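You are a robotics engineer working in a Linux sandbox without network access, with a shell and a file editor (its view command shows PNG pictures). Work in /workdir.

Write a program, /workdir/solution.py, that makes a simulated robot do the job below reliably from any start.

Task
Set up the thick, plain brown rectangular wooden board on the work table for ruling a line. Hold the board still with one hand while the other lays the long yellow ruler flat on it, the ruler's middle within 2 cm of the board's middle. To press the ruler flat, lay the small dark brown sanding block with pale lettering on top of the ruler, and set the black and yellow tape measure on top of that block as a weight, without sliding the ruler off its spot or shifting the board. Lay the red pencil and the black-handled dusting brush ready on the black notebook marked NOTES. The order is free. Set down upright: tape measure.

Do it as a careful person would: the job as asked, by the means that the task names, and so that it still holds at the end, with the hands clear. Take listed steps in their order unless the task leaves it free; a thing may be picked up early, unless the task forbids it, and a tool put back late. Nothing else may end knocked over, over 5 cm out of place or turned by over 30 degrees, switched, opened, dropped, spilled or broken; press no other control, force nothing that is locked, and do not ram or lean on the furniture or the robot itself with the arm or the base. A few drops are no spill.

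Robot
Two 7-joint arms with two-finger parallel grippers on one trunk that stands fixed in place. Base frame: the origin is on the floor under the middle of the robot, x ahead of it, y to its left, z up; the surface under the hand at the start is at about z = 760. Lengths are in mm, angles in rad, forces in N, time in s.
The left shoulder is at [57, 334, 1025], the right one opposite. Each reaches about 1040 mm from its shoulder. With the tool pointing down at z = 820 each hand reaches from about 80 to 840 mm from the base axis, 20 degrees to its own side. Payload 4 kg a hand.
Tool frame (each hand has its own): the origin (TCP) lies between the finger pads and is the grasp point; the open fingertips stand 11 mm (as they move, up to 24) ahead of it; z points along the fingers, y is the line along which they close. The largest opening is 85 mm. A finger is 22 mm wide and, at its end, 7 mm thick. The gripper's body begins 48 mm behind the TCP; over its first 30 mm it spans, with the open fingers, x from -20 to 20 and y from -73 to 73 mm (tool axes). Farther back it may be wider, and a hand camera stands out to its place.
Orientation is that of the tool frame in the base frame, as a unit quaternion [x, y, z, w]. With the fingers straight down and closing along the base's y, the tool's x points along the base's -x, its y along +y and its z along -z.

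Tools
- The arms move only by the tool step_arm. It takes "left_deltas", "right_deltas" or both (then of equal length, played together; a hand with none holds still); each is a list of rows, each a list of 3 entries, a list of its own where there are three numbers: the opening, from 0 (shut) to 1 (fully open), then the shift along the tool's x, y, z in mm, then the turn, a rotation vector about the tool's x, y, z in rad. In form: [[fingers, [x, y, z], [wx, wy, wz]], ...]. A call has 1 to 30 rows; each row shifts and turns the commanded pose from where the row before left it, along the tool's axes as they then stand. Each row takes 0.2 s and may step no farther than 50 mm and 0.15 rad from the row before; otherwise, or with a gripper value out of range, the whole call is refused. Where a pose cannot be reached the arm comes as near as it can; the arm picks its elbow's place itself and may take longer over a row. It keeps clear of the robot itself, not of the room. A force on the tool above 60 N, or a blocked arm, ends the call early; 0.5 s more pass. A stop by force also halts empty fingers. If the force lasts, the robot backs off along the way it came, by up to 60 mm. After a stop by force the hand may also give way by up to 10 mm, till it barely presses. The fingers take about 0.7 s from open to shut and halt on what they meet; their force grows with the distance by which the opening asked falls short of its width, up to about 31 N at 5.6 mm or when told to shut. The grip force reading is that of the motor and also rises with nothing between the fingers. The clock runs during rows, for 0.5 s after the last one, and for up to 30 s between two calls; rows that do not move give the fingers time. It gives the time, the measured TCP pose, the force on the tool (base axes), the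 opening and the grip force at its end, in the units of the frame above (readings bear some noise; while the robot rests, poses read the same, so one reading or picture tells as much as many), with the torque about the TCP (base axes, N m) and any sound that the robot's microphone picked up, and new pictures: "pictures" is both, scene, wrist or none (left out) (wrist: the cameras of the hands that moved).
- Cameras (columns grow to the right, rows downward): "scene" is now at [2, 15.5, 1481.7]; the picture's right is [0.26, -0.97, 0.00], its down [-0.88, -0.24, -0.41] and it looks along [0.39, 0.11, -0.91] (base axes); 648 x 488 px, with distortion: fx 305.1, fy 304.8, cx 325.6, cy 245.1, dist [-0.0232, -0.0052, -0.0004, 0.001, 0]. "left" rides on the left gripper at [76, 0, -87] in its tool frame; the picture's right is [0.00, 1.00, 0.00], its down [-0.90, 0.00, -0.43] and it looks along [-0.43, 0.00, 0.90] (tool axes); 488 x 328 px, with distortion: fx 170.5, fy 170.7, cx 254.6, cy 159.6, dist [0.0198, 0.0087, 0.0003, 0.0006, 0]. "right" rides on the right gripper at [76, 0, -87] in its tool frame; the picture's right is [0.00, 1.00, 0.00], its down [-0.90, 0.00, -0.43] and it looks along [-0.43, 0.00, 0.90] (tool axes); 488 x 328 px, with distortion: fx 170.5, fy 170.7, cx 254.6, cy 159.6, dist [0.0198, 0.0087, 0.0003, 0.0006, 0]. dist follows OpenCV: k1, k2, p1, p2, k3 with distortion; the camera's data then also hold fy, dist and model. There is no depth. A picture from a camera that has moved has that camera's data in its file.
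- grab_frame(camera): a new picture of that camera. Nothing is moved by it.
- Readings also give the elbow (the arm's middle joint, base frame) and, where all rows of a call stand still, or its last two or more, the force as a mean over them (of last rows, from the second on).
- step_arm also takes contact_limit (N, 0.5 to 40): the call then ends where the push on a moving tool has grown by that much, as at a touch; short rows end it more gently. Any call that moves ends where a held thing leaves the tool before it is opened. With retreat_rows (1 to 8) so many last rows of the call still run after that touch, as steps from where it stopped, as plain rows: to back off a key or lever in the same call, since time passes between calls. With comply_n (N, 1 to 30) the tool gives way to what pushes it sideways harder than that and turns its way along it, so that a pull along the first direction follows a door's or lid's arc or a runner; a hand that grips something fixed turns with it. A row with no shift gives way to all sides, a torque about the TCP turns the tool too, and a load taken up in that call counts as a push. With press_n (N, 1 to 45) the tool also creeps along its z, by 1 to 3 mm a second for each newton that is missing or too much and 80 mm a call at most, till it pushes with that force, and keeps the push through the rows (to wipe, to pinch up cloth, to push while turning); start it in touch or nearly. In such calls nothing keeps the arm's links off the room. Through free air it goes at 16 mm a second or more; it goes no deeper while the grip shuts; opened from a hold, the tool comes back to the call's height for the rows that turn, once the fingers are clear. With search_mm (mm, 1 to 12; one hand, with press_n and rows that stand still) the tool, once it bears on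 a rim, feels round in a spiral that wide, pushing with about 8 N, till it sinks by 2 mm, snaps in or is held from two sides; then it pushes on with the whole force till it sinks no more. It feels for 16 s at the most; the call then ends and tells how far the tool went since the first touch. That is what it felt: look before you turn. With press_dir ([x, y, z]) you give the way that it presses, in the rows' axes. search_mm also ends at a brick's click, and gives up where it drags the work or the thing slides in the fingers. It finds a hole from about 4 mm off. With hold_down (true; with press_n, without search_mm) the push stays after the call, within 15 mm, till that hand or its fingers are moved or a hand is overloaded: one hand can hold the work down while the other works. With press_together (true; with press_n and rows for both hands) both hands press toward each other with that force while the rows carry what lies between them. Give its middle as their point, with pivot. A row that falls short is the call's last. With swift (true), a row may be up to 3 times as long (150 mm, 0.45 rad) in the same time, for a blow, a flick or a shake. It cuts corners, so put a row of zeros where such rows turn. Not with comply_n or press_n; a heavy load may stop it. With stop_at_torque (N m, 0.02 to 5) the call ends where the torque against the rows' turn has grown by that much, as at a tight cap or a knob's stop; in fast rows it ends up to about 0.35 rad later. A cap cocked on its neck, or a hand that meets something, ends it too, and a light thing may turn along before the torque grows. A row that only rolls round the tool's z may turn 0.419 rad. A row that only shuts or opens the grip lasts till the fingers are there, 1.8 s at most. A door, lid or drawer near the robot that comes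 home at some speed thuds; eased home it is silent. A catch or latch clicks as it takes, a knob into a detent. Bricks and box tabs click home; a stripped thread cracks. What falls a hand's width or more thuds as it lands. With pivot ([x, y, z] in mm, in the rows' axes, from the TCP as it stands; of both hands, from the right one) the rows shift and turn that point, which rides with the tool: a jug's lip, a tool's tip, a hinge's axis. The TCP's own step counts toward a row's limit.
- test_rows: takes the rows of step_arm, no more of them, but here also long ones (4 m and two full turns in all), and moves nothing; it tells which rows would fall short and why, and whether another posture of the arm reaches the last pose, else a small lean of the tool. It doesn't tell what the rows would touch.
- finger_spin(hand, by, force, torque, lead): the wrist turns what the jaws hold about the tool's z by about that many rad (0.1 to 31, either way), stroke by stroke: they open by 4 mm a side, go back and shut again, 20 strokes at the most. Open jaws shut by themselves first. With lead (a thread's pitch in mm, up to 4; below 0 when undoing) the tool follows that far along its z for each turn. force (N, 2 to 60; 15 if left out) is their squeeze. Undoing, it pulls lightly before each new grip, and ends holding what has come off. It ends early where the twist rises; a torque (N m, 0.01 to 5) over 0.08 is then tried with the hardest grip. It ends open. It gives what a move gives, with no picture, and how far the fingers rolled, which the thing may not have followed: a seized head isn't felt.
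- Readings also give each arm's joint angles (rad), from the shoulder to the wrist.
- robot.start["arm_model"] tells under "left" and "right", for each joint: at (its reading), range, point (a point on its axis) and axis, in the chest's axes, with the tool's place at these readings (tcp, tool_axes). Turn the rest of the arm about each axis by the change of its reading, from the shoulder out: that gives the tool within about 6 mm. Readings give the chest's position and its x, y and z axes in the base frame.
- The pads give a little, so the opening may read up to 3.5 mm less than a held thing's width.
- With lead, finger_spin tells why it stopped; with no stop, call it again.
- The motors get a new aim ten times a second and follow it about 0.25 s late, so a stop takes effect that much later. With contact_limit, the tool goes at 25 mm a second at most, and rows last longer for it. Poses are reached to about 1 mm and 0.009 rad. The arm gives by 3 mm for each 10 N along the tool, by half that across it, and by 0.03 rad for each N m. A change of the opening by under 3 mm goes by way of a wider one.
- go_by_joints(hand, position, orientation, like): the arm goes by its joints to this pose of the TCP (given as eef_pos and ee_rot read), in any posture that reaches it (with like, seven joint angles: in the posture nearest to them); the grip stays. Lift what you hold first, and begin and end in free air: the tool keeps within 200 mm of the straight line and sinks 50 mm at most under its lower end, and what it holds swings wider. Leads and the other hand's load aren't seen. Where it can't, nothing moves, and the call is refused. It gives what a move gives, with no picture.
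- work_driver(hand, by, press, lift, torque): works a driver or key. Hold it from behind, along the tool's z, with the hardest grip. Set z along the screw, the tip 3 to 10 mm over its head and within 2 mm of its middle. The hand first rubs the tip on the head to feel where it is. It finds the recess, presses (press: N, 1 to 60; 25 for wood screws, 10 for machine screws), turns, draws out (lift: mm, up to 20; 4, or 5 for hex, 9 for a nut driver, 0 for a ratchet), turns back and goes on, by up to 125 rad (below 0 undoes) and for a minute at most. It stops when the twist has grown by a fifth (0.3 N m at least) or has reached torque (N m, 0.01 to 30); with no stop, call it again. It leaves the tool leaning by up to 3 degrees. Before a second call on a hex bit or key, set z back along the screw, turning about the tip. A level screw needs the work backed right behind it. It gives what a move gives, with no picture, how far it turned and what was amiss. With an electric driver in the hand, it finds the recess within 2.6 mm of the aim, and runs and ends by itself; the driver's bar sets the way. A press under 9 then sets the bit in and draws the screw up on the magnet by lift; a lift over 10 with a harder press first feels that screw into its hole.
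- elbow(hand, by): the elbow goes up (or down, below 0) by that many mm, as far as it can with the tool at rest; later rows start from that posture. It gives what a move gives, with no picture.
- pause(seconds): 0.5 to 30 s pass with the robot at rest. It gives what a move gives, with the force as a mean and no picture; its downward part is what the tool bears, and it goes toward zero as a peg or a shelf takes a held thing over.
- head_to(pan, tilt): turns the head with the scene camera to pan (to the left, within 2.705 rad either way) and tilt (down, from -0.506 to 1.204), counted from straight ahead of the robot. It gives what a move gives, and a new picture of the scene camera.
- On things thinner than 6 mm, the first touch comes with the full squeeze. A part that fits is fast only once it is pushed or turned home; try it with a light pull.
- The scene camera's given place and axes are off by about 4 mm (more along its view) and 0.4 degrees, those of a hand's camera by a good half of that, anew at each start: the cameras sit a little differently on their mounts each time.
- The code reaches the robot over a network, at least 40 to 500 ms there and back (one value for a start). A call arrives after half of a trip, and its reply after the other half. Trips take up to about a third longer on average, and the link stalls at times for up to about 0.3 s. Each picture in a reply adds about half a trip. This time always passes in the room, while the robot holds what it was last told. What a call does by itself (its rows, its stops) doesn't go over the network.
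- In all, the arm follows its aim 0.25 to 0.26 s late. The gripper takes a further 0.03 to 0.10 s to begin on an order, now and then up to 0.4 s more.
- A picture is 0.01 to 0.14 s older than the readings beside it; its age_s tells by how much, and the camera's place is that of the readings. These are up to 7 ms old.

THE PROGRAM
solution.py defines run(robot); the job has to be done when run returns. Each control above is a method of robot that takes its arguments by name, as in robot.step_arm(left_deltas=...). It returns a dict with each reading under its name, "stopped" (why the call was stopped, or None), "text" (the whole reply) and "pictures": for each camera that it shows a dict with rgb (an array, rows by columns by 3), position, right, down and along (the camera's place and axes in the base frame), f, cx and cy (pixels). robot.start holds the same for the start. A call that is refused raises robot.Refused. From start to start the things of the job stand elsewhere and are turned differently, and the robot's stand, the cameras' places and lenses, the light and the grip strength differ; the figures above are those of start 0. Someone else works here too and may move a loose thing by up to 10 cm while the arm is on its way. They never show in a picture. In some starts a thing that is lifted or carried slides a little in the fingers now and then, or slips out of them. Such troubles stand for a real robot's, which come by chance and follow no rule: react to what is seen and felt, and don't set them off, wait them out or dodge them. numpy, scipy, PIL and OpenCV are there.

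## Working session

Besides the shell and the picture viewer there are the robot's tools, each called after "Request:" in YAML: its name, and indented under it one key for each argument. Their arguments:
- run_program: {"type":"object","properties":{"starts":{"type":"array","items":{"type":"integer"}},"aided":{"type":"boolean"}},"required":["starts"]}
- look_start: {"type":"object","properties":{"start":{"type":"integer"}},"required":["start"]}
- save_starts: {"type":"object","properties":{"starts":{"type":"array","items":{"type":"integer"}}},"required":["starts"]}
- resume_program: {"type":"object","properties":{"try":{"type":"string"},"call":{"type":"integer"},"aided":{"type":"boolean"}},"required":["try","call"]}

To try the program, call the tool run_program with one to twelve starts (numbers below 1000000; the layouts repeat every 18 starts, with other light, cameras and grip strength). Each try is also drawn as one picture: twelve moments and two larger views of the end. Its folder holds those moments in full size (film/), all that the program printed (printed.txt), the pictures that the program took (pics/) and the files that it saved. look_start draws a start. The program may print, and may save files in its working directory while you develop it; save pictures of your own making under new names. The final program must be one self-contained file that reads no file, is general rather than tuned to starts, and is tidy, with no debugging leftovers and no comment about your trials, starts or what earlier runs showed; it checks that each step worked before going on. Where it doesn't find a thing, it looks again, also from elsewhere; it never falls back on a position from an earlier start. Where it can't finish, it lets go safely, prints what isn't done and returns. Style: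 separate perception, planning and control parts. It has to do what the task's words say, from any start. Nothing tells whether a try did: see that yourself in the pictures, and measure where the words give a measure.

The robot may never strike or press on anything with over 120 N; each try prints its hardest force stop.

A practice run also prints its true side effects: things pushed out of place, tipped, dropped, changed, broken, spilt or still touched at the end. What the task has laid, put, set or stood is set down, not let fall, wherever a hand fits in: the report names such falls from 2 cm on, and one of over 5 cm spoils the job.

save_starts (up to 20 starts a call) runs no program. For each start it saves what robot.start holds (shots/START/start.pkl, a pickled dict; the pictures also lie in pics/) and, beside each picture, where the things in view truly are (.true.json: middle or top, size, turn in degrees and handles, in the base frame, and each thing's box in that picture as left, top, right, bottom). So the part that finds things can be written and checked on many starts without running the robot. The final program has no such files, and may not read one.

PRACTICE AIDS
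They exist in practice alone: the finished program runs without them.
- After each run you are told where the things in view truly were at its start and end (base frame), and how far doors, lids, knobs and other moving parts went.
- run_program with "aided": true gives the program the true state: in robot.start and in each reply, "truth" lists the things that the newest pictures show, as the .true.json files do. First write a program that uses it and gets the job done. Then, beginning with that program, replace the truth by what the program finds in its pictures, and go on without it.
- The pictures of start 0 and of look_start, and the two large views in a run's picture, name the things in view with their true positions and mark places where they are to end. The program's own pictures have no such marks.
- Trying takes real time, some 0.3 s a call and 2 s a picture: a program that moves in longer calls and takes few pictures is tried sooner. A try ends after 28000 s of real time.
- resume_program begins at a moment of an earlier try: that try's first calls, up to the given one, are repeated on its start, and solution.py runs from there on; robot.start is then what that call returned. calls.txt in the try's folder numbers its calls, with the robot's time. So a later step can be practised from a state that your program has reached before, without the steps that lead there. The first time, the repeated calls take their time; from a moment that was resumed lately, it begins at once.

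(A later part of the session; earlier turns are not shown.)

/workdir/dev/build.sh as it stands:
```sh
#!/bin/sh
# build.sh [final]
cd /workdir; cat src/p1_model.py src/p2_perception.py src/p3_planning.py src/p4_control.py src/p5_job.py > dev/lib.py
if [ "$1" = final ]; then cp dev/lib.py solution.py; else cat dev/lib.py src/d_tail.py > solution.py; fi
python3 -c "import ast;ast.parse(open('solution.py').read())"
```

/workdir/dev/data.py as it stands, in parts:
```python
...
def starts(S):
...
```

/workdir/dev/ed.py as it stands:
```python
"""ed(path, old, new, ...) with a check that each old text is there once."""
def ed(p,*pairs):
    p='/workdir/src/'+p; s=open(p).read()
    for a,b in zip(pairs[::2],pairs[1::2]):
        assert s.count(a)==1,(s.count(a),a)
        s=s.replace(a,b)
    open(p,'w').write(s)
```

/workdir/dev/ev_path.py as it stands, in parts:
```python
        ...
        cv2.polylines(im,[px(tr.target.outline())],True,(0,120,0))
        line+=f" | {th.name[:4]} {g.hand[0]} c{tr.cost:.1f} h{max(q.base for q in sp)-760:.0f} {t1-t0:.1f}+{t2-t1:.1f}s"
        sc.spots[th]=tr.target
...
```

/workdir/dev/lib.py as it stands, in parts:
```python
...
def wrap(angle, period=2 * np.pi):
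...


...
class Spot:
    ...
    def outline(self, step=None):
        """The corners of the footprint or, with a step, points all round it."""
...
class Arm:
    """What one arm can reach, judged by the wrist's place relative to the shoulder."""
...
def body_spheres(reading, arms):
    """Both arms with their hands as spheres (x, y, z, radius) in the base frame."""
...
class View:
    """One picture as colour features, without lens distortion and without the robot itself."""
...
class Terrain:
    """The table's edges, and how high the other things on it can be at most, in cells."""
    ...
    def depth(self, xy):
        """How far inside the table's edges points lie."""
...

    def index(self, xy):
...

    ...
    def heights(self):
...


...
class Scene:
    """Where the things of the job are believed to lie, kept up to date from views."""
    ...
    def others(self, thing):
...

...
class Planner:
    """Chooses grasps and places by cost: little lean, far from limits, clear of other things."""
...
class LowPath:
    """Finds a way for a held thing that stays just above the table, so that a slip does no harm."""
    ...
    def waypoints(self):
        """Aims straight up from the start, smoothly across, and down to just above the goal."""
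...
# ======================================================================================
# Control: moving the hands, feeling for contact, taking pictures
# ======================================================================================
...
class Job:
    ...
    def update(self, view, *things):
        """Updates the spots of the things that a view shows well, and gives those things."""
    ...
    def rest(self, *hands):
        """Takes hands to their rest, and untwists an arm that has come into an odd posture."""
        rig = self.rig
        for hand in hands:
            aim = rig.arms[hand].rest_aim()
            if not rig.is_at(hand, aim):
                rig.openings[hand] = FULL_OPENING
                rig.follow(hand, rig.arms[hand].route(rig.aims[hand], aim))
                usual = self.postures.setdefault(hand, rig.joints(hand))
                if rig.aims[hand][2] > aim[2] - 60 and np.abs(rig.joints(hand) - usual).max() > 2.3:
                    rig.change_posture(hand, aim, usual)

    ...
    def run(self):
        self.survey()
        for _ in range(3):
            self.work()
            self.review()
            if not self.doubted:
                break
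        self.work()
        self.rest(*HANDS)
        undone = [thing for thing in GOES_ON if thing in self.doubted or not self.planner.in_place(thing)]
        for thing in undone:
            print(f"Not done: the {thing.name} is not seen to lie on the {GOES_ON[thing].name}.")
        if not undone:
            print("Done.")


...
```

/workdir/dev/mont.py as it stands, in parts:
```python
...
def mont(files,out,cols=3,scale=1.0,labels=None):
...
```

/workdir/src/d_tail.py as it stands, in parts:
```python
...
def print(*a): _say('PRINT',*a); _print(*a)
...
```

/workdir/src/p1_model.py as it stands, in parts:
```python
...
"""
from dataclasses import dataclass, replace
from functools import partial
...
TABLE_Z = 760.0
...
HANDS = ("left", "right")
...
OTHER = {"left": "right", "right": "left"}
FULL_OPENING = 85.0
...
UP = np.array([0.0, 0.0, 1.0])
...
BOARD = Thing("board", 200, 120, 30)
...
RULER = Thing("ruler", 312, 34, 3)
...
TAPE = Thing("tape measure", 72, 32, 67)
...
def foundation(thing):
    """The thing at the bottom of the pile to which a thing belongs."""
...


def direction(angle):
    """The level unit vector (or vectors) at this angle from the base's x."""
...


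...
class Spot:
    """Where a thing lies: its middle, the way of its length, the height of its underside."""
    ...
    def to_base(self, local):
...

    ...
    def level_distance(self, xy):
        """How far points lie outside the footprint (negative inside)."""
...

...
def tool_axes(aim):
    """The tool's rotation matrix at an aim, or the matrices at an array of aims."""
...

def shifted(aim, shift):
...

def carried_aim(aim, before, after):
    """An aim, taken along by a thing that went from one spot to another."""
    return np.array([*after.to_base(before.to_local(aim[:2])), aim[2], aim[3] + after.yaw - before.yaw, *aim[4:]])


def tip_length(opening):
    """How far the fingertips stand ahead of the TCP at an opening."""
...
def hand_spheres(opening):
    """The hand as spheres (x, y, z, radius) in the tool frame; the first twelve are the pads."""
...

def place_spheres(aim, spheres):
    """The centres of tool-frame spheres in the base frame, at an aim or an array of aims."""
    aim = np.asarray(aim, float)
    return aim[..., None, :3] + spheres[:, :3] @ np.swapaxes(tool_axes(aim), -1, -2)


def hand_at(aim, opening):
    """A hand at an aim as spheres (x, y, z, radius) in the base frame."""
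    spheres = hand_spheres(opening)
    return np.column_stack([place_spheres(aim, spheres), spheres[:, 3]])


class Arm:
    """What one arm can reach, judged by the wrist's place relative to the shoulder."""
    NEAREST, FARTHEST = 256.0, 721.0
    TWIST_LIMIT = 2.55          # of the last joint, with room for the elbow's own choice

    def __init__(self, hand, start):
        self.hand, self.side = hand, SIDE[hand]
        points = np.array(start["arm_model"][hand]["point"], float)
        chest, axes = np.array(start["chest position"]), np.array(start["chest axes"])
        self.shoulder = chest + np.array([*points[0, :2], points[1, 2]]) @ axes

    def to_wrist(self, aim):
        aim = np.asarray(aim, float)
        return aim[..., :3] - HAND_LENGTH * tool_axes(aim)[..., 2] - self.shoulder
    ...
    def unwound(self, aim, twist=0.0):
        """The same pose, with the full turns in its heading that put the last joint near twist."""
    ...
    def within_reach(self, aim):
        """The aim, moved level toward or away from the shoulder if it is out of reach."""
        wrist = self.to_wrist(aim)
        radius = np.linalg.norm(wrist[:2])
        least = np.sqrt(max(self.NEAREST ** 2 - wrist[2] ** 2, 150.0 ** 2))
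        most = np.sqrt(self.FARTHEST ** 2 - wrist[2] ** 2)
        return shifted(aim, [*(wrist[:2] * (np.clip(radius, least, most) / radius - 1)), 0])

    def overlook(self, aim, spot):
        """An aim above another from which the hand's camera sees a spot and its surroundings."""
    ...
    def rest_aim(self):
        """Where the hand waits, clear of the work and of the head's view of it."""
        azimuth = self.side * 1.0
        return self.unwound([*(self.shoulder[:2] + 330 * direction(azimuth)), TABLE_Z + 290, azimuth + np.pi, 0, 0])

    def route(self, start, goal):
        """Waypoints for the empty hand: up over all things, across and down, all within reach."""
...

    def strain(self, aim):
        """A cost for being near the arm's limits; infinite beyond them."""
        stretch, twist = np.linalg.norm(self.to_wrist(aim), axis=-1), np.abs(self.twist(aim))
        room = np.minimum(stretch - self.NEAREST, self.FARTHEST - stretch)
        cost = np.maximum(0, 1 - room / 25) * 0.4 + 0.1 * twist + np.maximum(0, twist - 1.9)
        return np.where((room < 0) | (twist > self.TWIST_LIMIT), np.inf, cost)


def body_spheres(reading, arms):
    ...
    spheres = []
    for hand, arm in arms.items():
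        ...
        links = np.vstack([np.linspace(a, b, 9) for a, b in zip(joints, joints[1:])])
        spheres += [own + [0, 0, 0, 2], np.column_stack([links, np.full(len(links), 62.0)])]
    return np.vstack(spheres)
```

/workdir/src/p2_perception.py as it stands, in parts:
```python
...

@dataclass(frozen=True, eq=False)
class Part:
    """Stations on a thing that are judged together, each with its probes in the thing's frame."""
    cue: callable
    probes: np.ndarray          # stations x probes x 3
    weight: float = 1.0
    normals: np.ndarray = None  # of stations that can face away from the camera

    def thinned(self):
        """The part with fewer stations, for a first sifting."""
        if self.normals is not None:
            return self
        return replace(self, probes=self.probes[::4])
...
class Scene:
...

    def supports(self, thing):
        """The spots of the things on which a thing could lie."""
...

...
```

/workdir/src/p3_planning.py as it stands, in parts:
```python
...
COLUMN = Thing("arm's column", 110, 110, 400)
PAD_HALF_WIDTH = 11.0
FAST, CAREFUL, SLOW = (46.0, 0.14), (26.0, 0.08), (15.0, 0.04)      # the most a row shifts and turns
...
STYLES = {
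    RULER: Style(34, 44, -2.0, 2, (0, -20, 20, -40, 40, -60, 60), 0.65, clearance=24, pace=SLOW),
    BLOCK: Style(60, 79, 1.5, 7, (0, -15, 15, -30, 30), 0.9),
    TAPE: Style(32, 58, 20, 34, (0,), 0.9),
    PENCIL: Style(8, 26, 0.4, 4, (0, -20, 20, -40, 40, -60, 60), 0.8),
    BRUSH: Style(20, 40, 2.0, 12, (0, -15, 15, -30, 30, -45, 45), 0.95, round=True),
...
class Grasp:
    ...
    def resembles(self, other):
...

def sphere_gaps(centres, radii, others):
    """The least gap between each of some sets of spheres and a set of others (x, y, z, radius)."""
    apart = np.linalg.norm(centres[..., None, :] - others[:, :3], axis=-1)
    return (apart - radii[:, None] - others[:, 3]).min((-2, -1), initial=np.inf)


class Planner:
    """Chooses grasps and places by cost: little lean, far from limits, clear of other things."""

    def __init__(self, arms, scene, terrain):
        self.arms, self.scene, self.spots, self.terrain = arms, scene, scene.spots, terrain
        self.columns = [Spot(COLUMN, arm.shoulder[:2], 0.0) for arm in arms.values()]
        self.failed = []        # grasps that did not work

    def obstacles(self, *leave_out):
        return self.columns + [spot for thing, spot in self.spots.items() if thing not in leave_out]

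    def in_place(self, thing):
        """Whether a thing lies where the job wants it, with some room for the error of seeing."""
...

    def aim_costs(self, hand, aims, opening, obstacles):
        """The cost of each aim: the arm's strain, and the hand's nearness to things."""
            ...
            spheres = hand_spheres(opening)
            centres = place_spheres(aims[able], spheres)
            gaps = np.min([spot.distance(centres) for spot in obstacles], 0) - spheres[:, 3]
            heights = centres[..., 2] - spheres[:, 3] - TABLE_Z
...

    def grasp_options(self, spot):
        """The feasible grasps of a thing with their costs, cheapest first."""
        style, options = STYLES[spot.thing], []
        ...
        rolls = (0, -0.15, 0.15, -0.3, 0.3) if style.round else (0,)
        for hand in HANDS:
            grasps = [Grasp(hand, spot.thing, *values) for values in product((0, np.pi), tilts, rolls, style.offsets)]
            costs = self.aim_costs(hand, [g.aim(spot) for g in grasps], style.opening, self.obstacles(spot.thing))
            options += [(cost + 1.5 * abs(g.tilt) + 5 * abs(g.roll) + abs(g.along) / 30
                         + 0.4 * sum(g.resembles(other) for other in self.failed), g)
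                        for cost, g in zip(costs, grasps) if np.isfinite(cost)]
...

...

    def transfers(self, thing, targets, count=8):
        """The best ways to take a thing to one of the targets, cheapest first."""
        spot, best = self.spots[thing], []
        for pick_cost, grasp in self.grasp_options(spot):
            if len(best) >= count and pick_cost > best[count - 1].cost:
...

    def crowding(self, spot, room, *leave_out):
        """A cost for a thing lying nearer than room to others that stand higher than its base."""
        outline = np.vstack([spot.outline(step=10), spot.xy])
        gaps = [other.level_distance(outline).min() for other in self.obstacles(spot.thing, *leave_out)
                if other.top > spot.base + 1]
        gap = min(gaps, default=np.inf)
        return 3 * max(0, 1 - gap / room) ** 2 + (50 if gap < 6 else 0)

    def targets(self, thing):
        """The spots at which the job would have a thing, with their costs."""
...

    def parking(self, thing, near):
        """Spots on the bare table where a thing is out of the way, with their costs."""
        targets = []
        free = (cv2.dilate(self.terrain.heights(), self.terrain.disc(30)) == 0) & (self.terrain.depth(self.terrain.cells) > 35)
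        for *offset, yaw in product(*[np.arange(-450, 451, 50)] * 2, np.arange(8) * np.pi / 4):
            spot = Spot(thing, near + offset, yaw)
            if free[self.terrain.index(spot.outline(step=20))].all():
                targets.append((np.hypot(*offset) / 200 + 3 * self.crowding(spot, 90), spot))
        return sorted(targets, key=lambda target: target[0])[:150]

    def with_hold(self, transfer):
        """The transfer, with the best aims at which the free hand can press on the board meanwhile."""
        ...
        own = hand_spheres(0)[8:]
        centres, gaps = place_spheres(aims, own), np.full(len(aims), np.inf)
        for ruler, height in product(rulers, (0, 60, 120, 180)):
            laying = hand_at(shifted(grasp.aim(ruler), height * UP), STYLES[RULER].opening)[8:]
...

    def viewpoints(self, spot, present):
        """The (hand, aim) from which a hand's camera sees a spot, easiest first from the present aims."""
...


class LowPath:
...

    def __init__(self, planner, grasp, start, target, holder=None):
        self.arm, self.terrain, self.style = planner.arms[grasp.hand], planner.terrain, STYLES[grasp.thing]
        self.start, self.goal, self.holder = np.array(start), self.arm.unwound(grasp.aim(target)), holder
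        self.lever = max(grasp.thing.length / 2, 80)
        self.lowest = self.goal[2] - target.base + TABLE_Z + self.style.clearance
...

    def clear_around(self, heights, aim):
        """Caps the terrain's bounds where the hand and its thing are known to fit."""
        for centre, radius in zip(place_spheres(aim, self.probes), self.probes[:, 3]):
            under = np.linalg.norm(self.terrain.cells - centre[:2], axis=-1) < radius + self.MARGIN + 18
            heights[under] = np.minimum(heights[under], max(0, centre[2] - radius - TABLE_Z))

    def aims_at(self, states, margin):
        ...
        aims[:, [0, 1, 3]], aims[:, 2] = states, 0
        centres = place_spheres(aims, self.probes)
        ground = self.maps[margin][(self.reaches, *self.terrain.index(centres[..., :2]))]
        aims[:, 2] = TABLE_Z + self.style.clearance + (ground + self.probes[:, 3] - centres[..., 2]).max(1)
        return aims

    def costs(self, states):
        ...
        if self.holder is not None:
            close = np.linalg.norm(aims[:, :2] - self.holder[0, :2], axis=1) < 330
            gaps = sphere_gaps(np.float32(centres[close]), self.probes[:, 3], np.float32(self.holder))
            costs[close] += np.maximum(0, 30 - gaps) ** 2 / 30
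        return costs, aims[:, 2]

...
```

View /workdir/view/a.png

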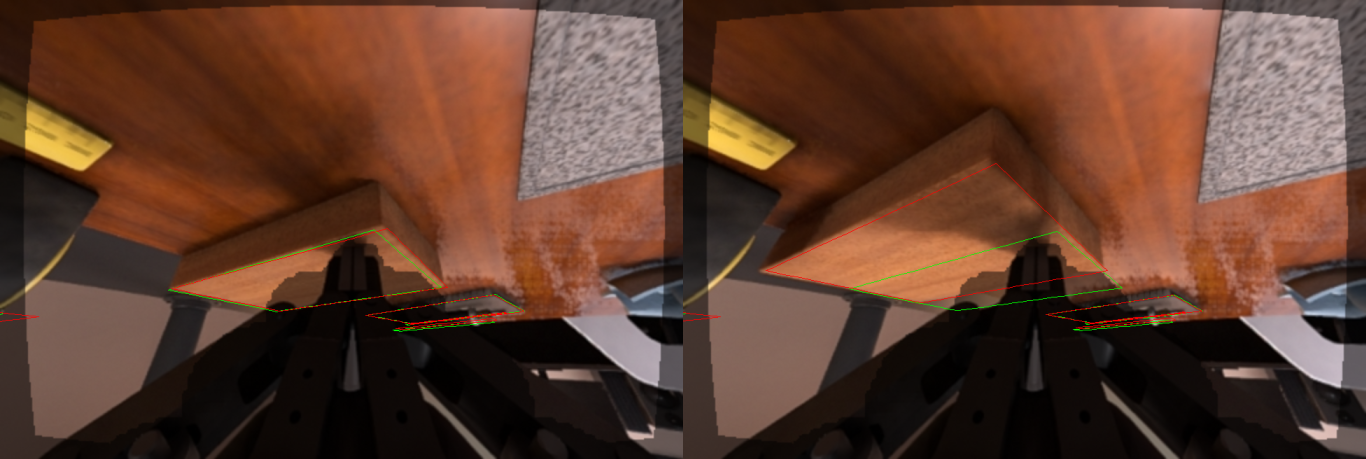

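```bash
cd /workdir; cp -r src src_v17; python3 - <<'E'
import sys; sys.path.insert(0,'dev')
from ed import ed
ed('p1_model.py',
'''def place_spheres(aim, spheres):
    """The centres of tool-frame spheres in the base frame, at an aim or an array of aims."""
    aim = np.asarray(aim, float)
    return aim[..., None, :3] + spheres[:, :3] @ np.swapaxes(tool_axes(aim), -1, -2)


def hand_at(aim, opening):
    """A hand at an aim as spheres (x, y, z, radius) in the base frame."""
    spheres = hand_spheres(opening)
    return np.column_stack([place_spheres(aim, spheres), spheres[:, 3]])
''','''def with_radii(centres, radii):
    return np.concatenate([centres, np.broadcast_to(radii, centres.shape[:-1])[..., None]], -1)


def place_spheres(aim, spheres):
    """Tool-frame spheres in the base frame, at an aim or at each of an array of aims."""
    aim = np.asarray(aim, float)
    return with_radii(aim[..., None, :3] + spheres[:, :3] @ np.swapaxes(tool_axes(aim), -1, -2), spheres[:, 3])


def sphere_gaps(sets, others):
    """The least gap between each of some sets of spheres and one set of others."""
    sets, gaps = np.float32(sets), np.inf
    x, y, z, radii = np.ascontiguousarray(np.moveaxis(sets, -1, 0))
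    for other in np.float32(others):
        apart = np.sqrt((x - other[0]) ** 2 + (y - other[1]) ** 2 + (z - other[2]) ** 2)
        gaps = np.minimum(gaps, apart - other[3])
    return (gaps - radii).min(-1)
''',
'''    TWIST_LIMIT = 2.55          # of the last joint, with room for the elbow's own choice
''','''    TWIST_LIMIT = 2.55          # of the last joint, with room for the elbow's own choice
    ELBOW_RISE, LINK_RADIUS = 400.0, 62.0
''',
'''        """The aim, moved level toward or away from the shoulder if it is out of reach."""
        wrist = self.to_wrist(aim)
        radius = np.linalg.norm(wrist[:2])
        least = np.sqrt(max(self.NEAREST ** 2 - wrist[2] ** 2, 150.0 ** 2))
''','''        """The aim, moved level if it is out of reach or would stand the upper arm on end."""
        wrist = self.to_wrist(aim)
        radius = np.linalg.norm(wrist[:2])
        least = self.NEAREST + 0.25 * max(0, wrist[2] - 100)
''',
'330 * direction(azimuth)','400 * direction(azimuth)',
'''    def strain(self, aim):
''','''    def spheres(self, aim, in_hand):
        """The given tool-frame spheres at an aim, and the links as if they ran level at the elbow's height."""
        links = self.shoulder + np.linspace(0, 1, 9)[:, None] * self.to_wrist(aim)[..., None, :] * [1, 1, 0]
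        return np.concatenate([place_spheres(aim, in_hand), with_radii(links + self.ELBOW_RISE * UP, self.LINK_RADIUS)], -2)

    def strain(self, aim):
''',
'np.column_stack([links, np.full(len(links), 62.0)])]','with_radii(links, arm.LINK_RADIUS)]')
ed('p3_planning.py',
'''def sphere_gaps(centres, radii, others):
    """The least gap between each of some sets of spheres and a set of others (x, y, z, radius)."""
    apart = np.linalg.norm(centres[..., None, :] - others[:, :3], axis=-1)
    return (apart - radii[:, None] - others[:, 3]).min((-2, -1), initial=np.inf)


''','',
'clearance=24, pace=SLOW','clearance=14, pace=SLOW',
'''        self.failed = []        # grasps that did not work
''','''        self.failed = []        # transfers that were blocked
''',
'''            centres = place_spheres(aims[able], spheres)
''','''            centres = place_spheres(aims[able], spheres)[..., :3]
''',
'''    def grasp_options(self, spot):
''','''    def grasp_options(self, spot, hands):
''',
'''        for hand in HANDS:
            grasps =''','''        for hand in hands:
            grasps =''',
'sum(g.resembles(other) for other in self.failed)','sum(g.resembles(other.grasp) for other in self.failed)',
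'''    def transfers(self, thing, targets, count=8):''','''    def transfers(self, thing, targets, hands=HANDS, count=8):''',
'self.grasp_options(spot):','self.grasp_options(spot, hands):',
'''        centres, gaps = place_spheres(aims, own), np.full(len(aims), np.inf)
''','''XXX''',
)
s=open('src/p3_planning.py').read()
a=s.index('    def with_hold('); b=s.index('    def viewpoints(')
s=s[:a]+'''    def holds(self, hand, target):
        """The aims at which a hand can press on the board beside a ruler's target, with their costs."""
        board, arm = self.spots[BOARD], self.arms[hand]
        rulers = [self.spots[RULER], target]
        points = board.to_base(list(product((-80, -55, -28, 0, 28, 55, 80), (-43, -22, 0, 22, 43))))
        points = points[(np.minimum(*(ruler.level_distance(points) for ruler in rulers)) > 20)
                        & (self.terrain.depth(points) > 20)]
        leans = [(0, 0)] + [pair for a in (-0.6, -0.45, -0.3, 0.3, 0.45, 0.6) for pair in ((a, 0), (0, a))]
        aims = np.array([[*xy, board.top, heading, *lean] for xy, heading, lean
                         in product(points, np.arange(12) * np.pi / 6, leans)]).reshape(-1, 6)
        if not len(aims):
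            return aims, np.zeros(0)
        axes = tool_axes(aims)
        aims[:, :3] -= tip_length(0) * axes[:, :, 2]
        aims[:, 2] += PAD_HALF_WIDTH * np.abs(axes[:, 2, 0]) + 7 * np.abs(axes[:, 2, 1])
        lifted = [replace(ruler, base=ruler.base + 35) for ruler in rulers]
        costs = self.aim_costs(hand, aims, 0, self.obstacles(BOARD, RULER) + lifted)
        wrists, coming = arm.shoulder + arm.to_wrist(aims), rulers[0].xy - board.xy
        costs += (np.abs(aims[:, 4]) + 1.5 * np.abs(aims[:, 5]) + np.maximum(0, 220 - wrists[:, 0]) / 100
                  + (aims[:, :2] - board.xy) @ coming / (np.linalg.norm(coming) + 50) / 150)
        for other in self.failed:
            if other.hold is not None and other.grasp.hand != hand:
                costs += 0.4 * (np.linalg.norm(arm.to_wrist(aims) - arm.to_wrist(other.hold), axis=1) < 60)
        return aims[costs < 5], costs[costs < 5]

    def with_hold(self, transfer):
        """The transfer, with the best aims at which the free hand can press on the board meanwhile."""
        grasp, arm, holder = transfer.grasp, self.arms[transfer.grasp.hand], self.arms[OTHER[transfer.grasp.hand]]
        aims, costs = self.holds(holder.hand, transfer.target)
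        if not len(aims):
            return []
        pick, place = (arm.unwound(grasp.aim(end)) for end in (self.spots[RULER], transfer.target))
        low = [shifted(aim, height * UP) for aim, height in product((pick, place), (0, 60))]
        high = arm.route(arm.overlook(place, self.spots[BOARD]), arm.overlook(pick, self.spots[RULER]))[::3]
        laying = np.vstack([*arm.spheres(low, hand_spheres(STYLES[RULER].opening)[8:]),
                            *arm.spheres(high, hand_spheres(FULL_OPENING)[8:])])
        gaps = sphere_gaps(holder.spheres(aims, hand_spheres(0)[8:]), laying)
        costs += np.where(gaps > 20, np.maximum(0, 60 - gaps) ** 2 / 400, np.inf)
        return [replace(transfer, cost=transfer.cost + costs[i], hold=aims[i])
                for i in np.argsort(costs)[:2] if np.isfinite(costs[i])]

    def plans(self, thing, to_its_place):
        """The ways to bring a thing to its place, cheapest first, and after them those to put it aside."""
        if to_its_place and thing is RULER:
            transfers = [held for hand in HANDS for transfer in self.transfers(thing, self.targets(thing), [hand])
                         for held in self.with_hold(transfer)]
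            yield from sorted(transfers, key=lambda transfer: transfer.cost)
        elif to_its_place:
            yield from self.transfers(thing, self.targets(thing))
        yield from self.transfers(thing, self.parking(thing, self.spots[foundation(thing)].xy))

    def ways(self, transfer):
        """The main aims through which a transfer takes each hand that has a part in it."""
        hand, spot = transfer.grasp.hand, self.spots[transfer.grasp.thing]
        arm, other = self.arms[hand], self.arms[OTHER[hand]]
        pick, place = (arm.unwound(transfer.grasp.aim(end)) for end in (spot, transfer.target))
        ways = {hand: [arm.overlook(pick, spot), pick, *arm.route(pick, place)]}
        if transfer.hold is not None:
            hold = other.unwound(transfer.hold)
            ways[other.hand] = [other.overlook(upright(hold), self.spots[BOARD]), shifted(hold, 40 * UP), hold]
        return ways

'''+s[b:]
open('src/p3_planning.py','w').write(s)
ed('p1_model.py','''def carried_aim(''','''def upright(aim):
    return np.asarray(aim, float) * [1, 1, 1, 1, 0, 0]


def carried_aim(''')
ed('p3_planning.py',
'''        for centre, radius in zip(place_spheres(aim, self.probes), self.probes[:, 3]):
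            under = np.linalg.norm(self.terrain.cells - centre[:2], axis=-1) < radius + self.MARGIN + 18
            heights[under] = np.minimum(heights[under], max(0, centre[2] - radius - TABLE_Z))
''','''        for *xy, z, radius in place_spheres(aim, self.probes):
            under = np.linalg.norm(self.terrain.cells - xy, axis=-1) < radius + self.MARGIN + 18
            heights[under] = np.minimum(heights[under], max(0, z - radius - TABLE_Z))
''',
'''        centres = place_spheres(aims, self.probes)
        inside = self.terrain.depth(centres[:, 0, :2])
''','''        spheres = self.arm.spheres(aims, self.probes)
        inside = self.terrain.depth(spheres[:, 0, :2])
''',
'''            close = np.linalg.norm(aims[:, :2] - self.holder[0, :2], axis=1) < 330
            gaps = sphere_gaps(np.float32(centres[close]), self.probes[:, 3], np.float32(self.holder))
            costs[close] += np.maximum(0, 30 - gaps) ** 2 / 30
''','''            costs += np.maximum(0, 30 - sphere_gaps(spheres, self.holder)) ** 2 / 30
''',
'''    def __init__(self, planner, grasp, start, target, holder=None):
''','''    def __init__(self, planner, grasp, start, target, hold=None):
''',
'''        self.start, self.goal, self.holder = np.array(start), self.arm.unwound(grasp.aim(target)), holder
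''','''        self.start, self.goal = np.array(start), self.arm.unwound(grasp.aim(target))
        self.holder = None if hold is None else planner.arms[OTHER[grasp.hand]].spheres(hold, hand_spheres(0))
''')
E
cat dev/data.py; dev/build.sh; ls shots | wc -l; ls shots/0 shots/0/pics
```

```text
"""Dataset of (picture, reading, truth spots) for perception work."""
import pickle,glob,json,sys,numpy as np
sys.path.insert(0,'/workdir/dev')
NAMES={'mahogany blank':'BOARD','notebook':'NOTEBOOK','ruler':'RULER','sanding block':'BLOCK','tape measure':'TAPE','pencil':'PENCIL','dusting brush':'BRUSH'}
def tspots(S,truth):
    out={}
    for t in truth:
        if t['name'] in NAMES:
            th=getattr(S,NAMES[t['name']])
            yaw=np.radians(t['yaw'])+(np.pi/2 if th in (S.BLOCK,S.NOTEBOOK) else 0)
            out[th]=S.Spot(th,np.array(t['centre'][:2]),yaw,t['foot_top_z'][0] if t['foot_top_z'][0]>762 else 760.)
    return out
def starts(S):
    for d in sorted(glob.glob('/workdir/shots/*'),key=lambda d:int(d.split('/')[-1])):
        r=pickle.load(open(d+'/start.pkl','rb')); sp={}
        for c in ('scene','left','right'): sp.update(tspots(S,json.load(open(f'{d}/pics/000_{c}.true.json'))['things']))
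        yield int(d.split('/')[-1]),r,sp
def logs(S,pat='*'):
    for f in sorted(glob.glob(f'/workdir/runs/{pat}/log.pkl')):
        L=pickle.load(open(f,'rb'))
        if not isinstance(L[0],tuple) or 'truth' not in L[0][2]: continue
        sp={}; out=[]
        for tag,name,r,held in L:
            now=tspots(S,r['truth']); sp={**sp,**now}
            out.append(dict(run=f.split('/')[-2],tag=tag,thing=getattr(S,NAMES.get(name,''),None) or next((t for t in S.THINGS if t.name==name),None),r=r,spots=sp,seen=set(now),held=held or {}))
        yield out
38
shots/0:
pics
start.pkl

shots/0/pics:
000_left.json
000_left.png
000_left.true.json
000_right.json
000_right.png
000_right.true.json
000_scene.json
000_scene.png
000_scene.true.json
```

```bash
cd /workdir; cat > dev/ev_hold.py <<'E'
"""ev_hold.py [moves] [layouts]: the ruler's plan on true layouts, drawn."""
import sys,time; sys.path[:0]=['/workdir/dev']
import lib as S, numpy as np, cv2
from dataclasses import replace
from data import *; from mont import mont
np.set_printoptions(suppress=True,precision=2)
moves=int(sys.argv[1]); only=[int(a) for a in sys.argv[2:]] or range(18); ims=[]
def picture(P,tr,W):
    T=P.terrain; K=5; H=T.heights(); im=np.full(H.shape+(3,),60,np.uint8); im[T.on_table]=220; im[H>0]=np.uint8(190-H[H>0,None]*[0.9,0.9,0.4])
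    im=cv2.resize(im,None,fx=K,fy=K,interpolation=cv2.INTER_NEAREST)
    px=lambda xy:((np.asarray(xy)-T.CORNER)[...,::-1]/T.CELL*K+K/2).astype(np.int32)
    for q in P.spots.values(): cv2.polylines(im,[px(q.outline())],True,(0,0,0))
    g=tr.grasp
    for h,a,col in [(g.hand,W[0],(200,100,0)),(g.hand,W[-1],(200,100,0))]+([(S.OTHER[g.hand],tr.hold,(200,0,200))] if tr.hold is not None else []):
        arm=P.arms[h]; cv2.polylines(im,[px([arm.shoulder[:2],(arm.shoulder+arm.to_wrist(a))[:2],a[:2]])],False,col,2)
        for c in S.place_spheres(a,S.hand_spheres(0))[[0,23]]: cv2.circle(im,px(c[:2]).tolist(),int(c[3]/8*K)+2,col)
    for i,w in enumerate(W):
        q=g.spot(w); col=cv2.applyColorMap(np.uint8([[np.clip((q.base-760)*2,0,255)]]),cv2.COLORMAP_TURBO)[0,0].tolist()
        cv2.circle(im,px(q.xy).tolist(),2,col,-1)
        if i%14==0: cv2.line(im,*px(q.to_base([[-g.thing.length/2,0],[g.thing.length/2,0]])).tolist(),col)
    return im[140:600,400:1100][::-1,::-1].copy()
for n,r,sp in starts(S):
    if n not in only: continue
    rng=np.random.default_rng(n)
    arms={h:S.Arm(h,r) for h in S.HANDS}; v=S.View(r['pictures']['scene'],S.body_spheres(r,arms))
    T=S.Terrain(v,sp.values()); T.doubtful&=T.depth(T.cells)>0; T.doubtful&=(T.cells-sp[S.BOARD].xy)@-T.normals[T.offsets.argmin()]>200; T.solid[~T.doubtful&(T.depth(T.cells)>0)]=0
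    for k in range(moves+1):
        sc=S.Scene(); sc.spots.update(sp); P=S.Planner(arms,sc,T)
        for th in (S.PENCIL,S.BRUSH): sc.spots[th]=replace(sp[th],xy=sp[S.NOTEBOOK].xy)
        while k:
            b=replace(sp[S.BOARD],xy=sp[S.BOARD].xy+S.direction(rng.uniform(0,7))*rng.uniform(50,100))
            if T.depth(b.outline()).min()>0 and min(o.level_distance(b.outline(step=10)).min() for t,o in sc.spots.items() if t is not S.BOARD)>10: sc.spots[S.BOARD]=b; break
        t0=time.process_time(); tr=next(P.plans(S.RULER,True),None); t1=time.process_time()
        if tr is None: print(n,k,'NONE'); continue
        g=tr.grasp; W=np.array(S.LowPath(P,g,arms[g.hand].unwound(g.aim(sc.spots[S.RULER])),tr.target,tr.hold).waypoints()); t2=time.process_time()
        print(n,k,sc.spots[S.BOARD].xy.round(),f"c{tr.cost:.1f}",g.hand[0],np.array([g.turn,g.tilt,g.along]),'askew',round(np.degrees(S.wrap(tr.target.yaw-sc.spots[S.BOARD].yaw,np.pi))),'PARK' if tr.hold is None else tr.hold[3:],f"h{max(g.spot(w).base for w in W)-760:.0f} len {len(W)*5} {t1-t0:.1f}+{t2-t1:.1f}s",flush=True)
        ims.append(picture(P,tr,W)); cv2.putText(ims[-1],f'{n}.{k}',(5,30),0,1,(255,255,255),2)
mont(ims[:20],'/workdir/view/a.png',4,0.6)
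E
python3 dev/ev_hold.py 0
```

```text
0 0 [309. 138.] c1.7 l [0.   0.16 0.  ] askew 0 [2.62 0.6  0.  ] h51 len 405 0.9+0.2s
1 0 [469. 110.] c1.4 l [0. 0. 0.] askew 0 [2.62 0.6  0.  ] h46 len 330 1.0+0.2s
2 0 [330.  80.] c2.9 l [0.   0.08 0.  ] askew -45 [2.09 0.6  0.  ] h51 len 640 1.3+0.3s
3 0 [283.  84.] c2.7 l [0.   0.48 0.  ] askew 0 [5.76 0.   0.3 ] h81 len 505 1.0+0.4s
4 0 [269. 179.] c2.4 l [0.   0.16 0.  ] askew 0 [0.  0.  0.6] h81 len 535 0.9+0.4s
5 0 [336. 160.] c2.0 l [0.   0.48 0.  ] askew 0 [ 4.71 -0.6   0.  ] h81 len 470 1.0+0.4s
6 0 [312.  95.] c2.5 l [0.   0.24 0.  ] askew 0 [5.76 0.   0.45] h82 len 605 0.9+0.4s
7 0 [330.  80.] c1.1 l [0.   0.48 0.  ] askew 0 [2.62 0.45 0.  ] h45 len 355 1.1+0.2s
8 0 [674. 152.] c1.9 l [ 0.   -0.48  0.  ] askew 0 [1.57 0.6  0.  ] h81 len 565 0.3+0.5s
9 0 [273. 156.] c2.9 l [0.   0.08 0.  ] askew 15 [ 3.67  0.   -0.6 ] h81 len 590 0.9+0.4s
10 0 [385.  44.] c2.6 l [ 3.14 -0.16  0.  ] askew 0 [2.62 0.6  0.  ] h45 len 350 1.1+0.2s
11 0 [309.  38.] c3.4 l [ 0.   -0.16  0.  ] askew 0 [2.09 0.6  0.  ] h82 len 620 1.1+0.5s
12 0 [416. 136.] c2.3 l [ 0.   -0.08  0.  ] askew 0 [2.09 0.6  0.  ] h81 len 205 1.1+0.3s
13 0 [414.  67.] c2.3 l [3.14 0.24 0.  ] askew 0 [5.76 0.   0.6 ] h45 len 500 1.2+0.4s
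14 0 [380.  80.] c2.8 l [ 3.14 -0.08  0.  ] askew 30 [ 3.14  0.   -0.6 ] h46 len 730 0.8+0.3s
15 0 [377.  90.] c2.5 l [ 3.14 -0.24  0.  ] askew 0 [ 3.14  0.   -0.6 ] h48 len 400 1.1+0.4s
16 0 [380. 130.] c3.0 l [0.   0.48 0.  ] askew -30 [2.09 0.6  0.  ] h81 len 310 1.4+0.3s
17 0 [258. 194.] c1.5 l [0. 0. 0.] askew 0 [2.09 0.6  0.  ] h83 len 415 0.9+0.3s
```

View /workdir/view/a.png

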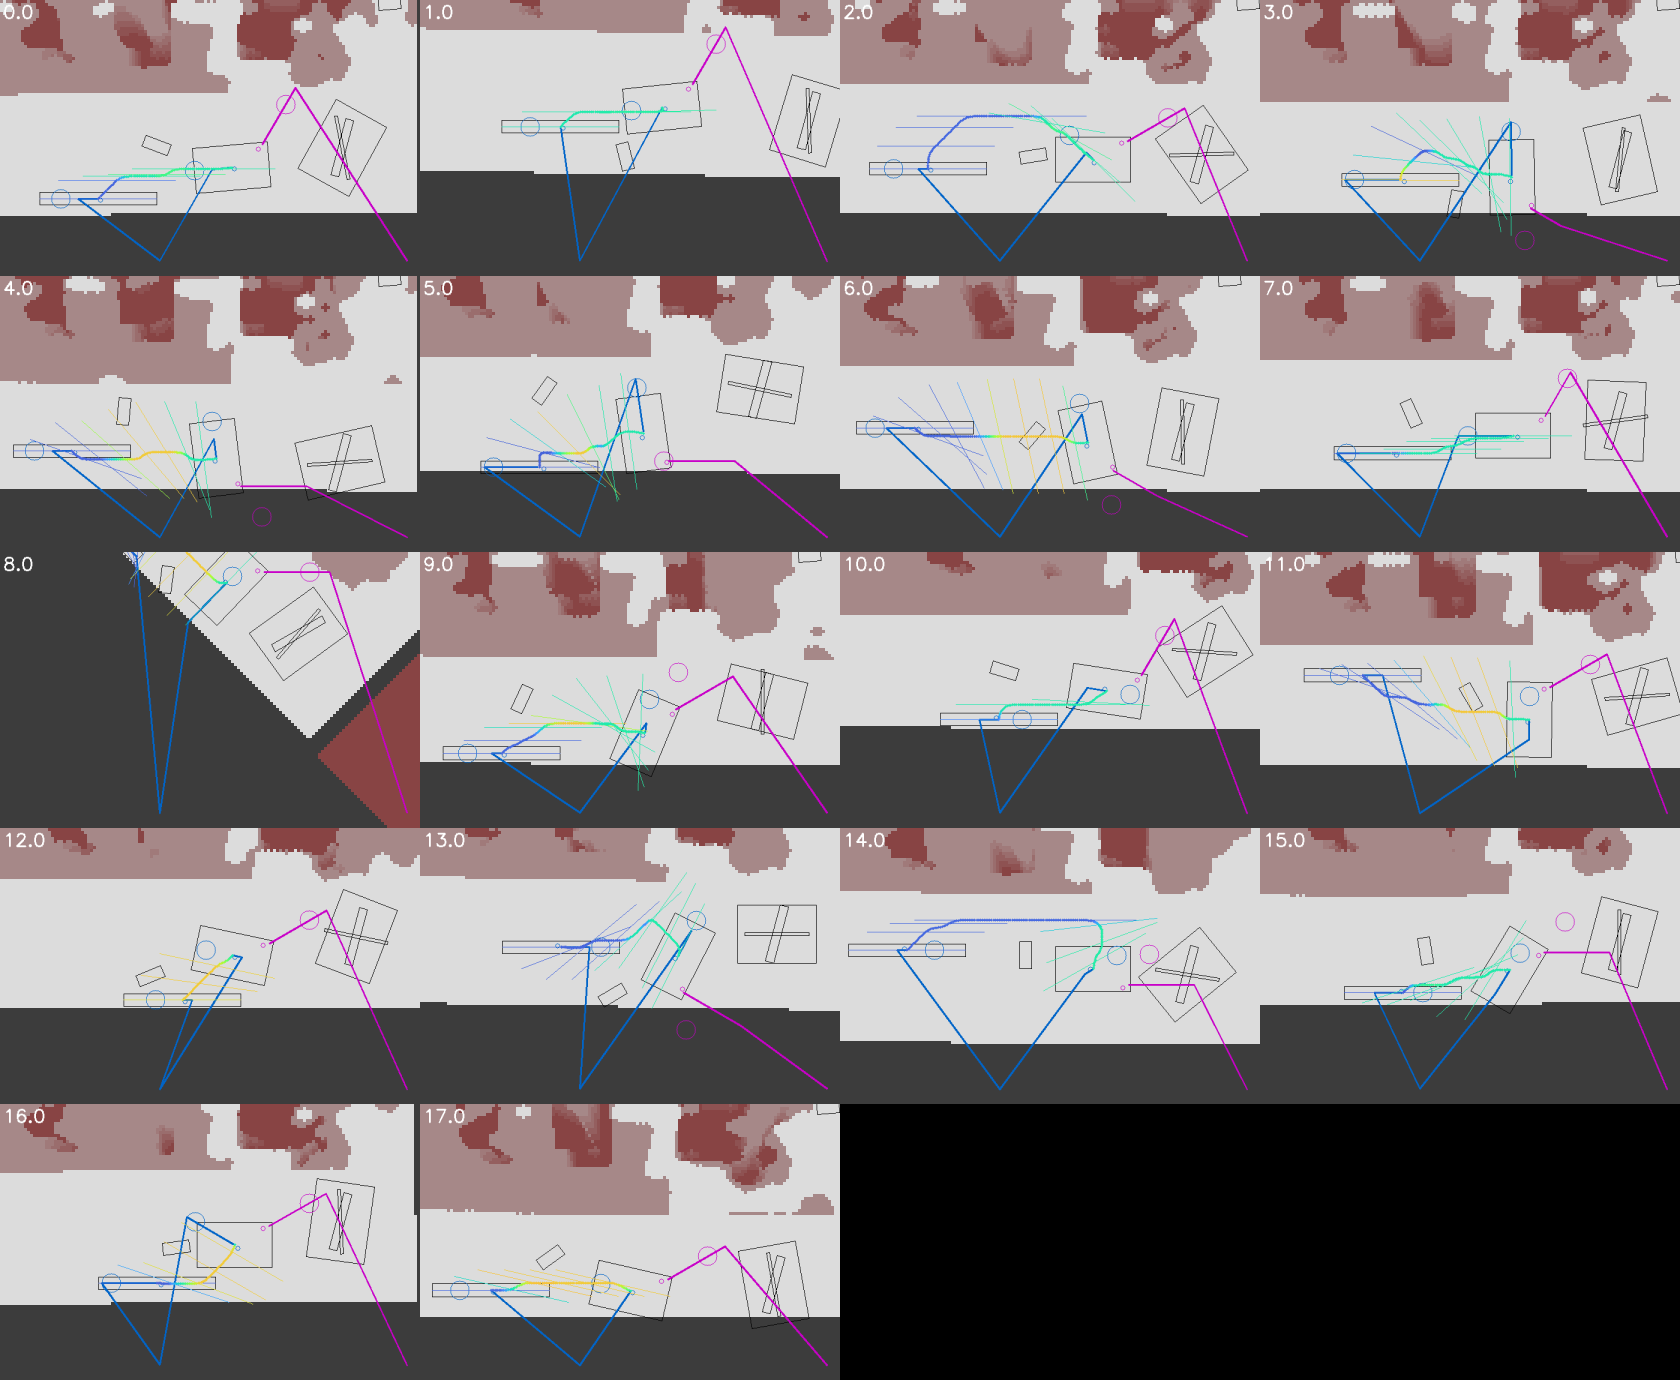

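```bash
cd /workdir; python3 - <<'E'
import sys; sys.path.insert(0,'dev')
from ed import ed
s=open('src/p3_planning.py').read()
a=s.index('    def in_place('); b=s.index('    def aim_costs(')
inplace=s[a:b]; s=s[:a]+s[b:]; open('src/p3_planning.py','w').write(s)
ed('p2_perception.py','    def supports(self, thing):',inplace+'    def supports(self, thing):')
ed('p1_model.py','from dataclasses import dataclass, replace','from dataclasses import dataclass, field, replace')
ed('p3_planning.py',
'''class Planner:
    """Chooses grasps and places by cost: little lean, far from limits, clear of other things."""

    def __init__(self, arms, scene, terrain):
        self.arms, self.scene, self.spots, self.terrain = arms, scene, scene.spots, terrain
        self.columns = [Spot(COLUMN, arm.shoulder[:2], 0.0) for arm in arms.values()]
        self.failed = []        # transfers that were blocked

    def obstacles(self, *leave_out):
        return self.columns + [spot for thing, spot in self.spots.items() if thing not in leave_out]
''','''@dataclass(frozen=True, eq=False)
class Planner:
    """Chooses grasps and places by cost: little lean, far from limits, clear of other things."""
    arms: dict
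    spots: dict
    terrain: Terrain
    failed: list = field(default_factory=list)      # transfers that were blocked

    def obstacles(self, *leave_out):
        columns = [Spot(COLUMN, arm.shoulder[:2], 0.0) for arm in self.arms.values()]
        return columns + [spot for thing, spot in self.spots.items() if thing not in leave_out]
''',
'''    def crowding(self, spot, room, *leave_out):
        """A cost for a thing lying nearer than room to others that stand higher than its base."""
        outline = np.vstack([spot.outline(step=10), spot.xy])
        gaps = [other.level_distance(outline).min() for other in self.obstacles(spot.thing, *leave_out)
                if other.top > spot.base + 1]
''','''    def crowding(self, spot, room, more=()):
        """A cost for a thing lying nearer than room to others that stand higher than its base."""
        outline = np.vstack([spot.outline(step=10), spot.xy])
        gaps = [other.level_distance(outline).min() for other in [*self.obstacles(spot.thing), *more]
                if other.top > spot.base + 1]
''',
'''    def parking(self, thing, near):
        """Spots on the bare table where a thing is out of the way, with their costs."""
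''','''    def parking(self, thing, near, keep_clear=()):
        """Spots on the bare table where a thing is out of the way, with their costs."""
''',
'''        for *offset, yaw in product(*[np.arange(-450, 451, 50)] * 2, np.arange(8) * np.pi / 4):''',
'''        for *offset, yaw in product(*[np.arange(-480, 481, 40)] * 2, np.arange(8) * np.pi / 4):''',
'3 * self.crowding(spot, 90), spot))','3 * self.crowding(spot, 90, keep_clear), spot))',
'''    def plans(self, thing, to_its_place):
        """The ways to bring a thing to its place, cheapest first, and after them those to put it aside."""
        if to_its_place and thing is RULER:
            transfers = [held for hand in HANDS for transfer in self.transfers(thing, self.targets(thing), [hand])
                         for held in self.with_hold(transfer)]
            yield from sorted(transfers, key=lambda transfer: transfer.cost)
        elif''','''    def layings(self):
        """The ways to lay the ruler while the other hand holds the board, cheapest first."""
        transfers = [held for hand in HANDS for transfer in self.transfers(RULER, self.targets(RULER), [hand])
                     for held in self.with_hold(transfer)]
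        return sorted(transfers, key=lambda transfer: transfer.cost)

    def rehearse(self, transfer):
        """The cost of a transfer with that of the height of its way, and the spots that its thing passes."""
        grasp = transfer.grasp
        start = self.arms[grasp.hand].unwound(grasp.aim(self.spots[grasp.thing]))
        passed = [grasp.spot(aim) for aim in LowPath(self, grasp, start, transfer.target, transfer.hold).waypoints()]
        return transfer.cost + max(spot.base - TABLE_Z for spot in passed) / 20, passed[::6] + [transfer.target]

    def clearings(self, layings):
        """The ways to put the tall tape measure aside, if the ruler is much easier to lay without it."""
        without = replace(self, spots={thing: spot for thing, spot in self.spots.items() if thing is not TAPE})
        for easiest in without.layings()[:1]:
            cost, passed = without.rehearse(easiest)
            if not layings or self.rehearse(layings[0])[0] > cost + 1:
                return self.transfers(TAPE, self.parking(TAPE, self.spots[TAPE].xy, passed))
        return []

    def plans(self, thing, to_its_place):
        """The transfers that get a thing on toward its place, best first, and then those that put it aside."""
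        if to_its_place and thing is RULER:
            layings = self.layings()
            yield from self.clearings(layings) + layings
        elif''')
s=open('dev/ev_hold.py').read()
s=s.replace("P=S.Planner(arms,sc,T)","P=S.Planner(arms,sc.spots,T)")
s=s.replace("        if tr is None: print","""        for _ in range(3):
            if tr and tr.grasp.thing is S.TAPE:
                g=tr.grasp; print('   tape',sc.spots[S.TAPE].xy.round(),'->',tr.target.xy.round(),g.hand[0],f'c{tr.cost:.1f} tilt {g.tilt:.2f} h{max(q.base for q in P.rehearse(tr)[1])-760:.0f}',end=' '); sc.spots[S.TAPE]=tr.target; tr=next(P.plans(S.RULER,True),None)
        if tr is None: print""")
open('dev/ev_hold.py','w').write(s)
E
dev/build.sh; python3 dev/ev_hold.py 0
```

```text
0 0 [309. 138.] c1.7 l [0.   0.16 0.  ] askew 0 [2.62 0.6  0.  ] h51 len 405 2.2+0.2s
1 0 [469. 110.] c1.4 l [0. 0. 0.] askew 0 [2.62 0.6  0.  ] h46 len 330 2.3+0.2s
   tape [340. 241.] -> [460. 281.] l c0.9 tilt 0.00 h17 2 0 [330.  80.] c1.0 l [0.   0.16 0.  ] askew 0 [2.09 0.6  0.  ] h45 len 480 3.9+2.7s
   tape [212. 235.] -> [492.  -5.] r c2.4 tilt 0.00 h47 3 0 [283.  84.] c2.7 l [0.   0.48 0.  ] askew 0 [5.76 0.   0.3 ] h45 len 450 3.6+3.2s
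   tape [395. 425.] -> [515.  65.] l c2.0 tilt 0.00 h47 4 0 [269. 179.] c2.4 l [0.   0.16 0.  ] askew 0 [0.  0.  0.6] h45 len 540 3.4+2.9s
   tape [450. 424.] -> [450. 624.] l c1.3 tilt 0.00 h17 5 0 [336. 160.] c2.0 l [0.   0.48 0.  ] askew 0 [ 4.71 -0.6   0.  ] h45 len 465 3.7+3.0s
   tape [331. 243.] -> [531.  43.] r c1.9 tilt 0.00 h17 6 0 [312.  95.] c2.5 l [0.   0.24 0.  ] askew 0 [5.76 0.   0.45] h45 len 600 4.0+3.3s
7 0 [330.  80.] c1.1 l [0.   0.48 0.  ] askew 0 [2.62 0.45 0.  ] h45 len 355 2.5+0.2s
   tape [682. 312.] -> [362. -88.] l c3.0 tilt 0.00 h47 8 0 [674. 152.] c1.9 l [ 0.   -0.48  0.  ] askew 0 [1.57 0.6  0.  ] h45 len 540 2.6+2.3s
   tape [364. 484.] -> [404. 724.] l c1.5 tilt 0.00 h17 9 0 [273. 156.] c2.9 l [0.   0.08 0.  ] askew 15 [ 3.67  0.   -0.6 ] h46 len 580 3.8+3.2s
10 0 [385.  44.] c2.6 l [ 3.14 -0.16  0.  ] askew 0 [2.62 0.6  0.  ] h45 len 350 2.6+0.2s
   tape [369. 193.] -> [249. 473.] l c1.8 tilt 0.08 h17 11 0 [309.  38.] c3.4 l [ 0.   -0.16  0.  ] askew 0 [2.09 0.6  0.  ] h45 len 620 4.6+3.7s
   tape [361. 355.] -> [481. 435.] l c1.0 tilt 0.00 h17 12 0 [416. 136.] c2.2 l [ 0.   -0.08  0.  ] askew 0 [2.09 0.6  0.  ] h46 len 205 3.5+2.9s
13 0 [414.  67.] c2.3 l [3.14 0.24 0.  ] askew 0 [5.76 0.   0.6 ] h45 len 500 2.9+0.4s
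   tape [416. 261.] -> [496. 301.] l c0.8 tilt 0.00 h17 14 0 [380.  80.] c1.0 l [0.   0.16 0.  ] askew 0 [2.09 0.6  0.  ] h45 len 535 3.3+2.0s
15 0 [377.  90.] c2.5 l [ 3.14 -0.24  0.  ] askew 0 [ 3.14  0.   -0.6 ] h48 len 400 2.5+0.3s
   tape [373. 286.] -> [493. 326.] l c1.0 tilt 0.00 h17 16 0 [380. 130.] c1.2 l [0.   0.48 0.  ] askew 0 [2.62 0.45 0.  ] h45 len 260 3.8+2.7s
   tape [347. 408.] -> [427.  48.] l c2.0 tilt 0.00 h17 17 0 [258. 194.] c1.5 l [0. 0. 0.] askew 0 [2.09 0.6  0.  ] h46 len 445 3.4+2.6s
```

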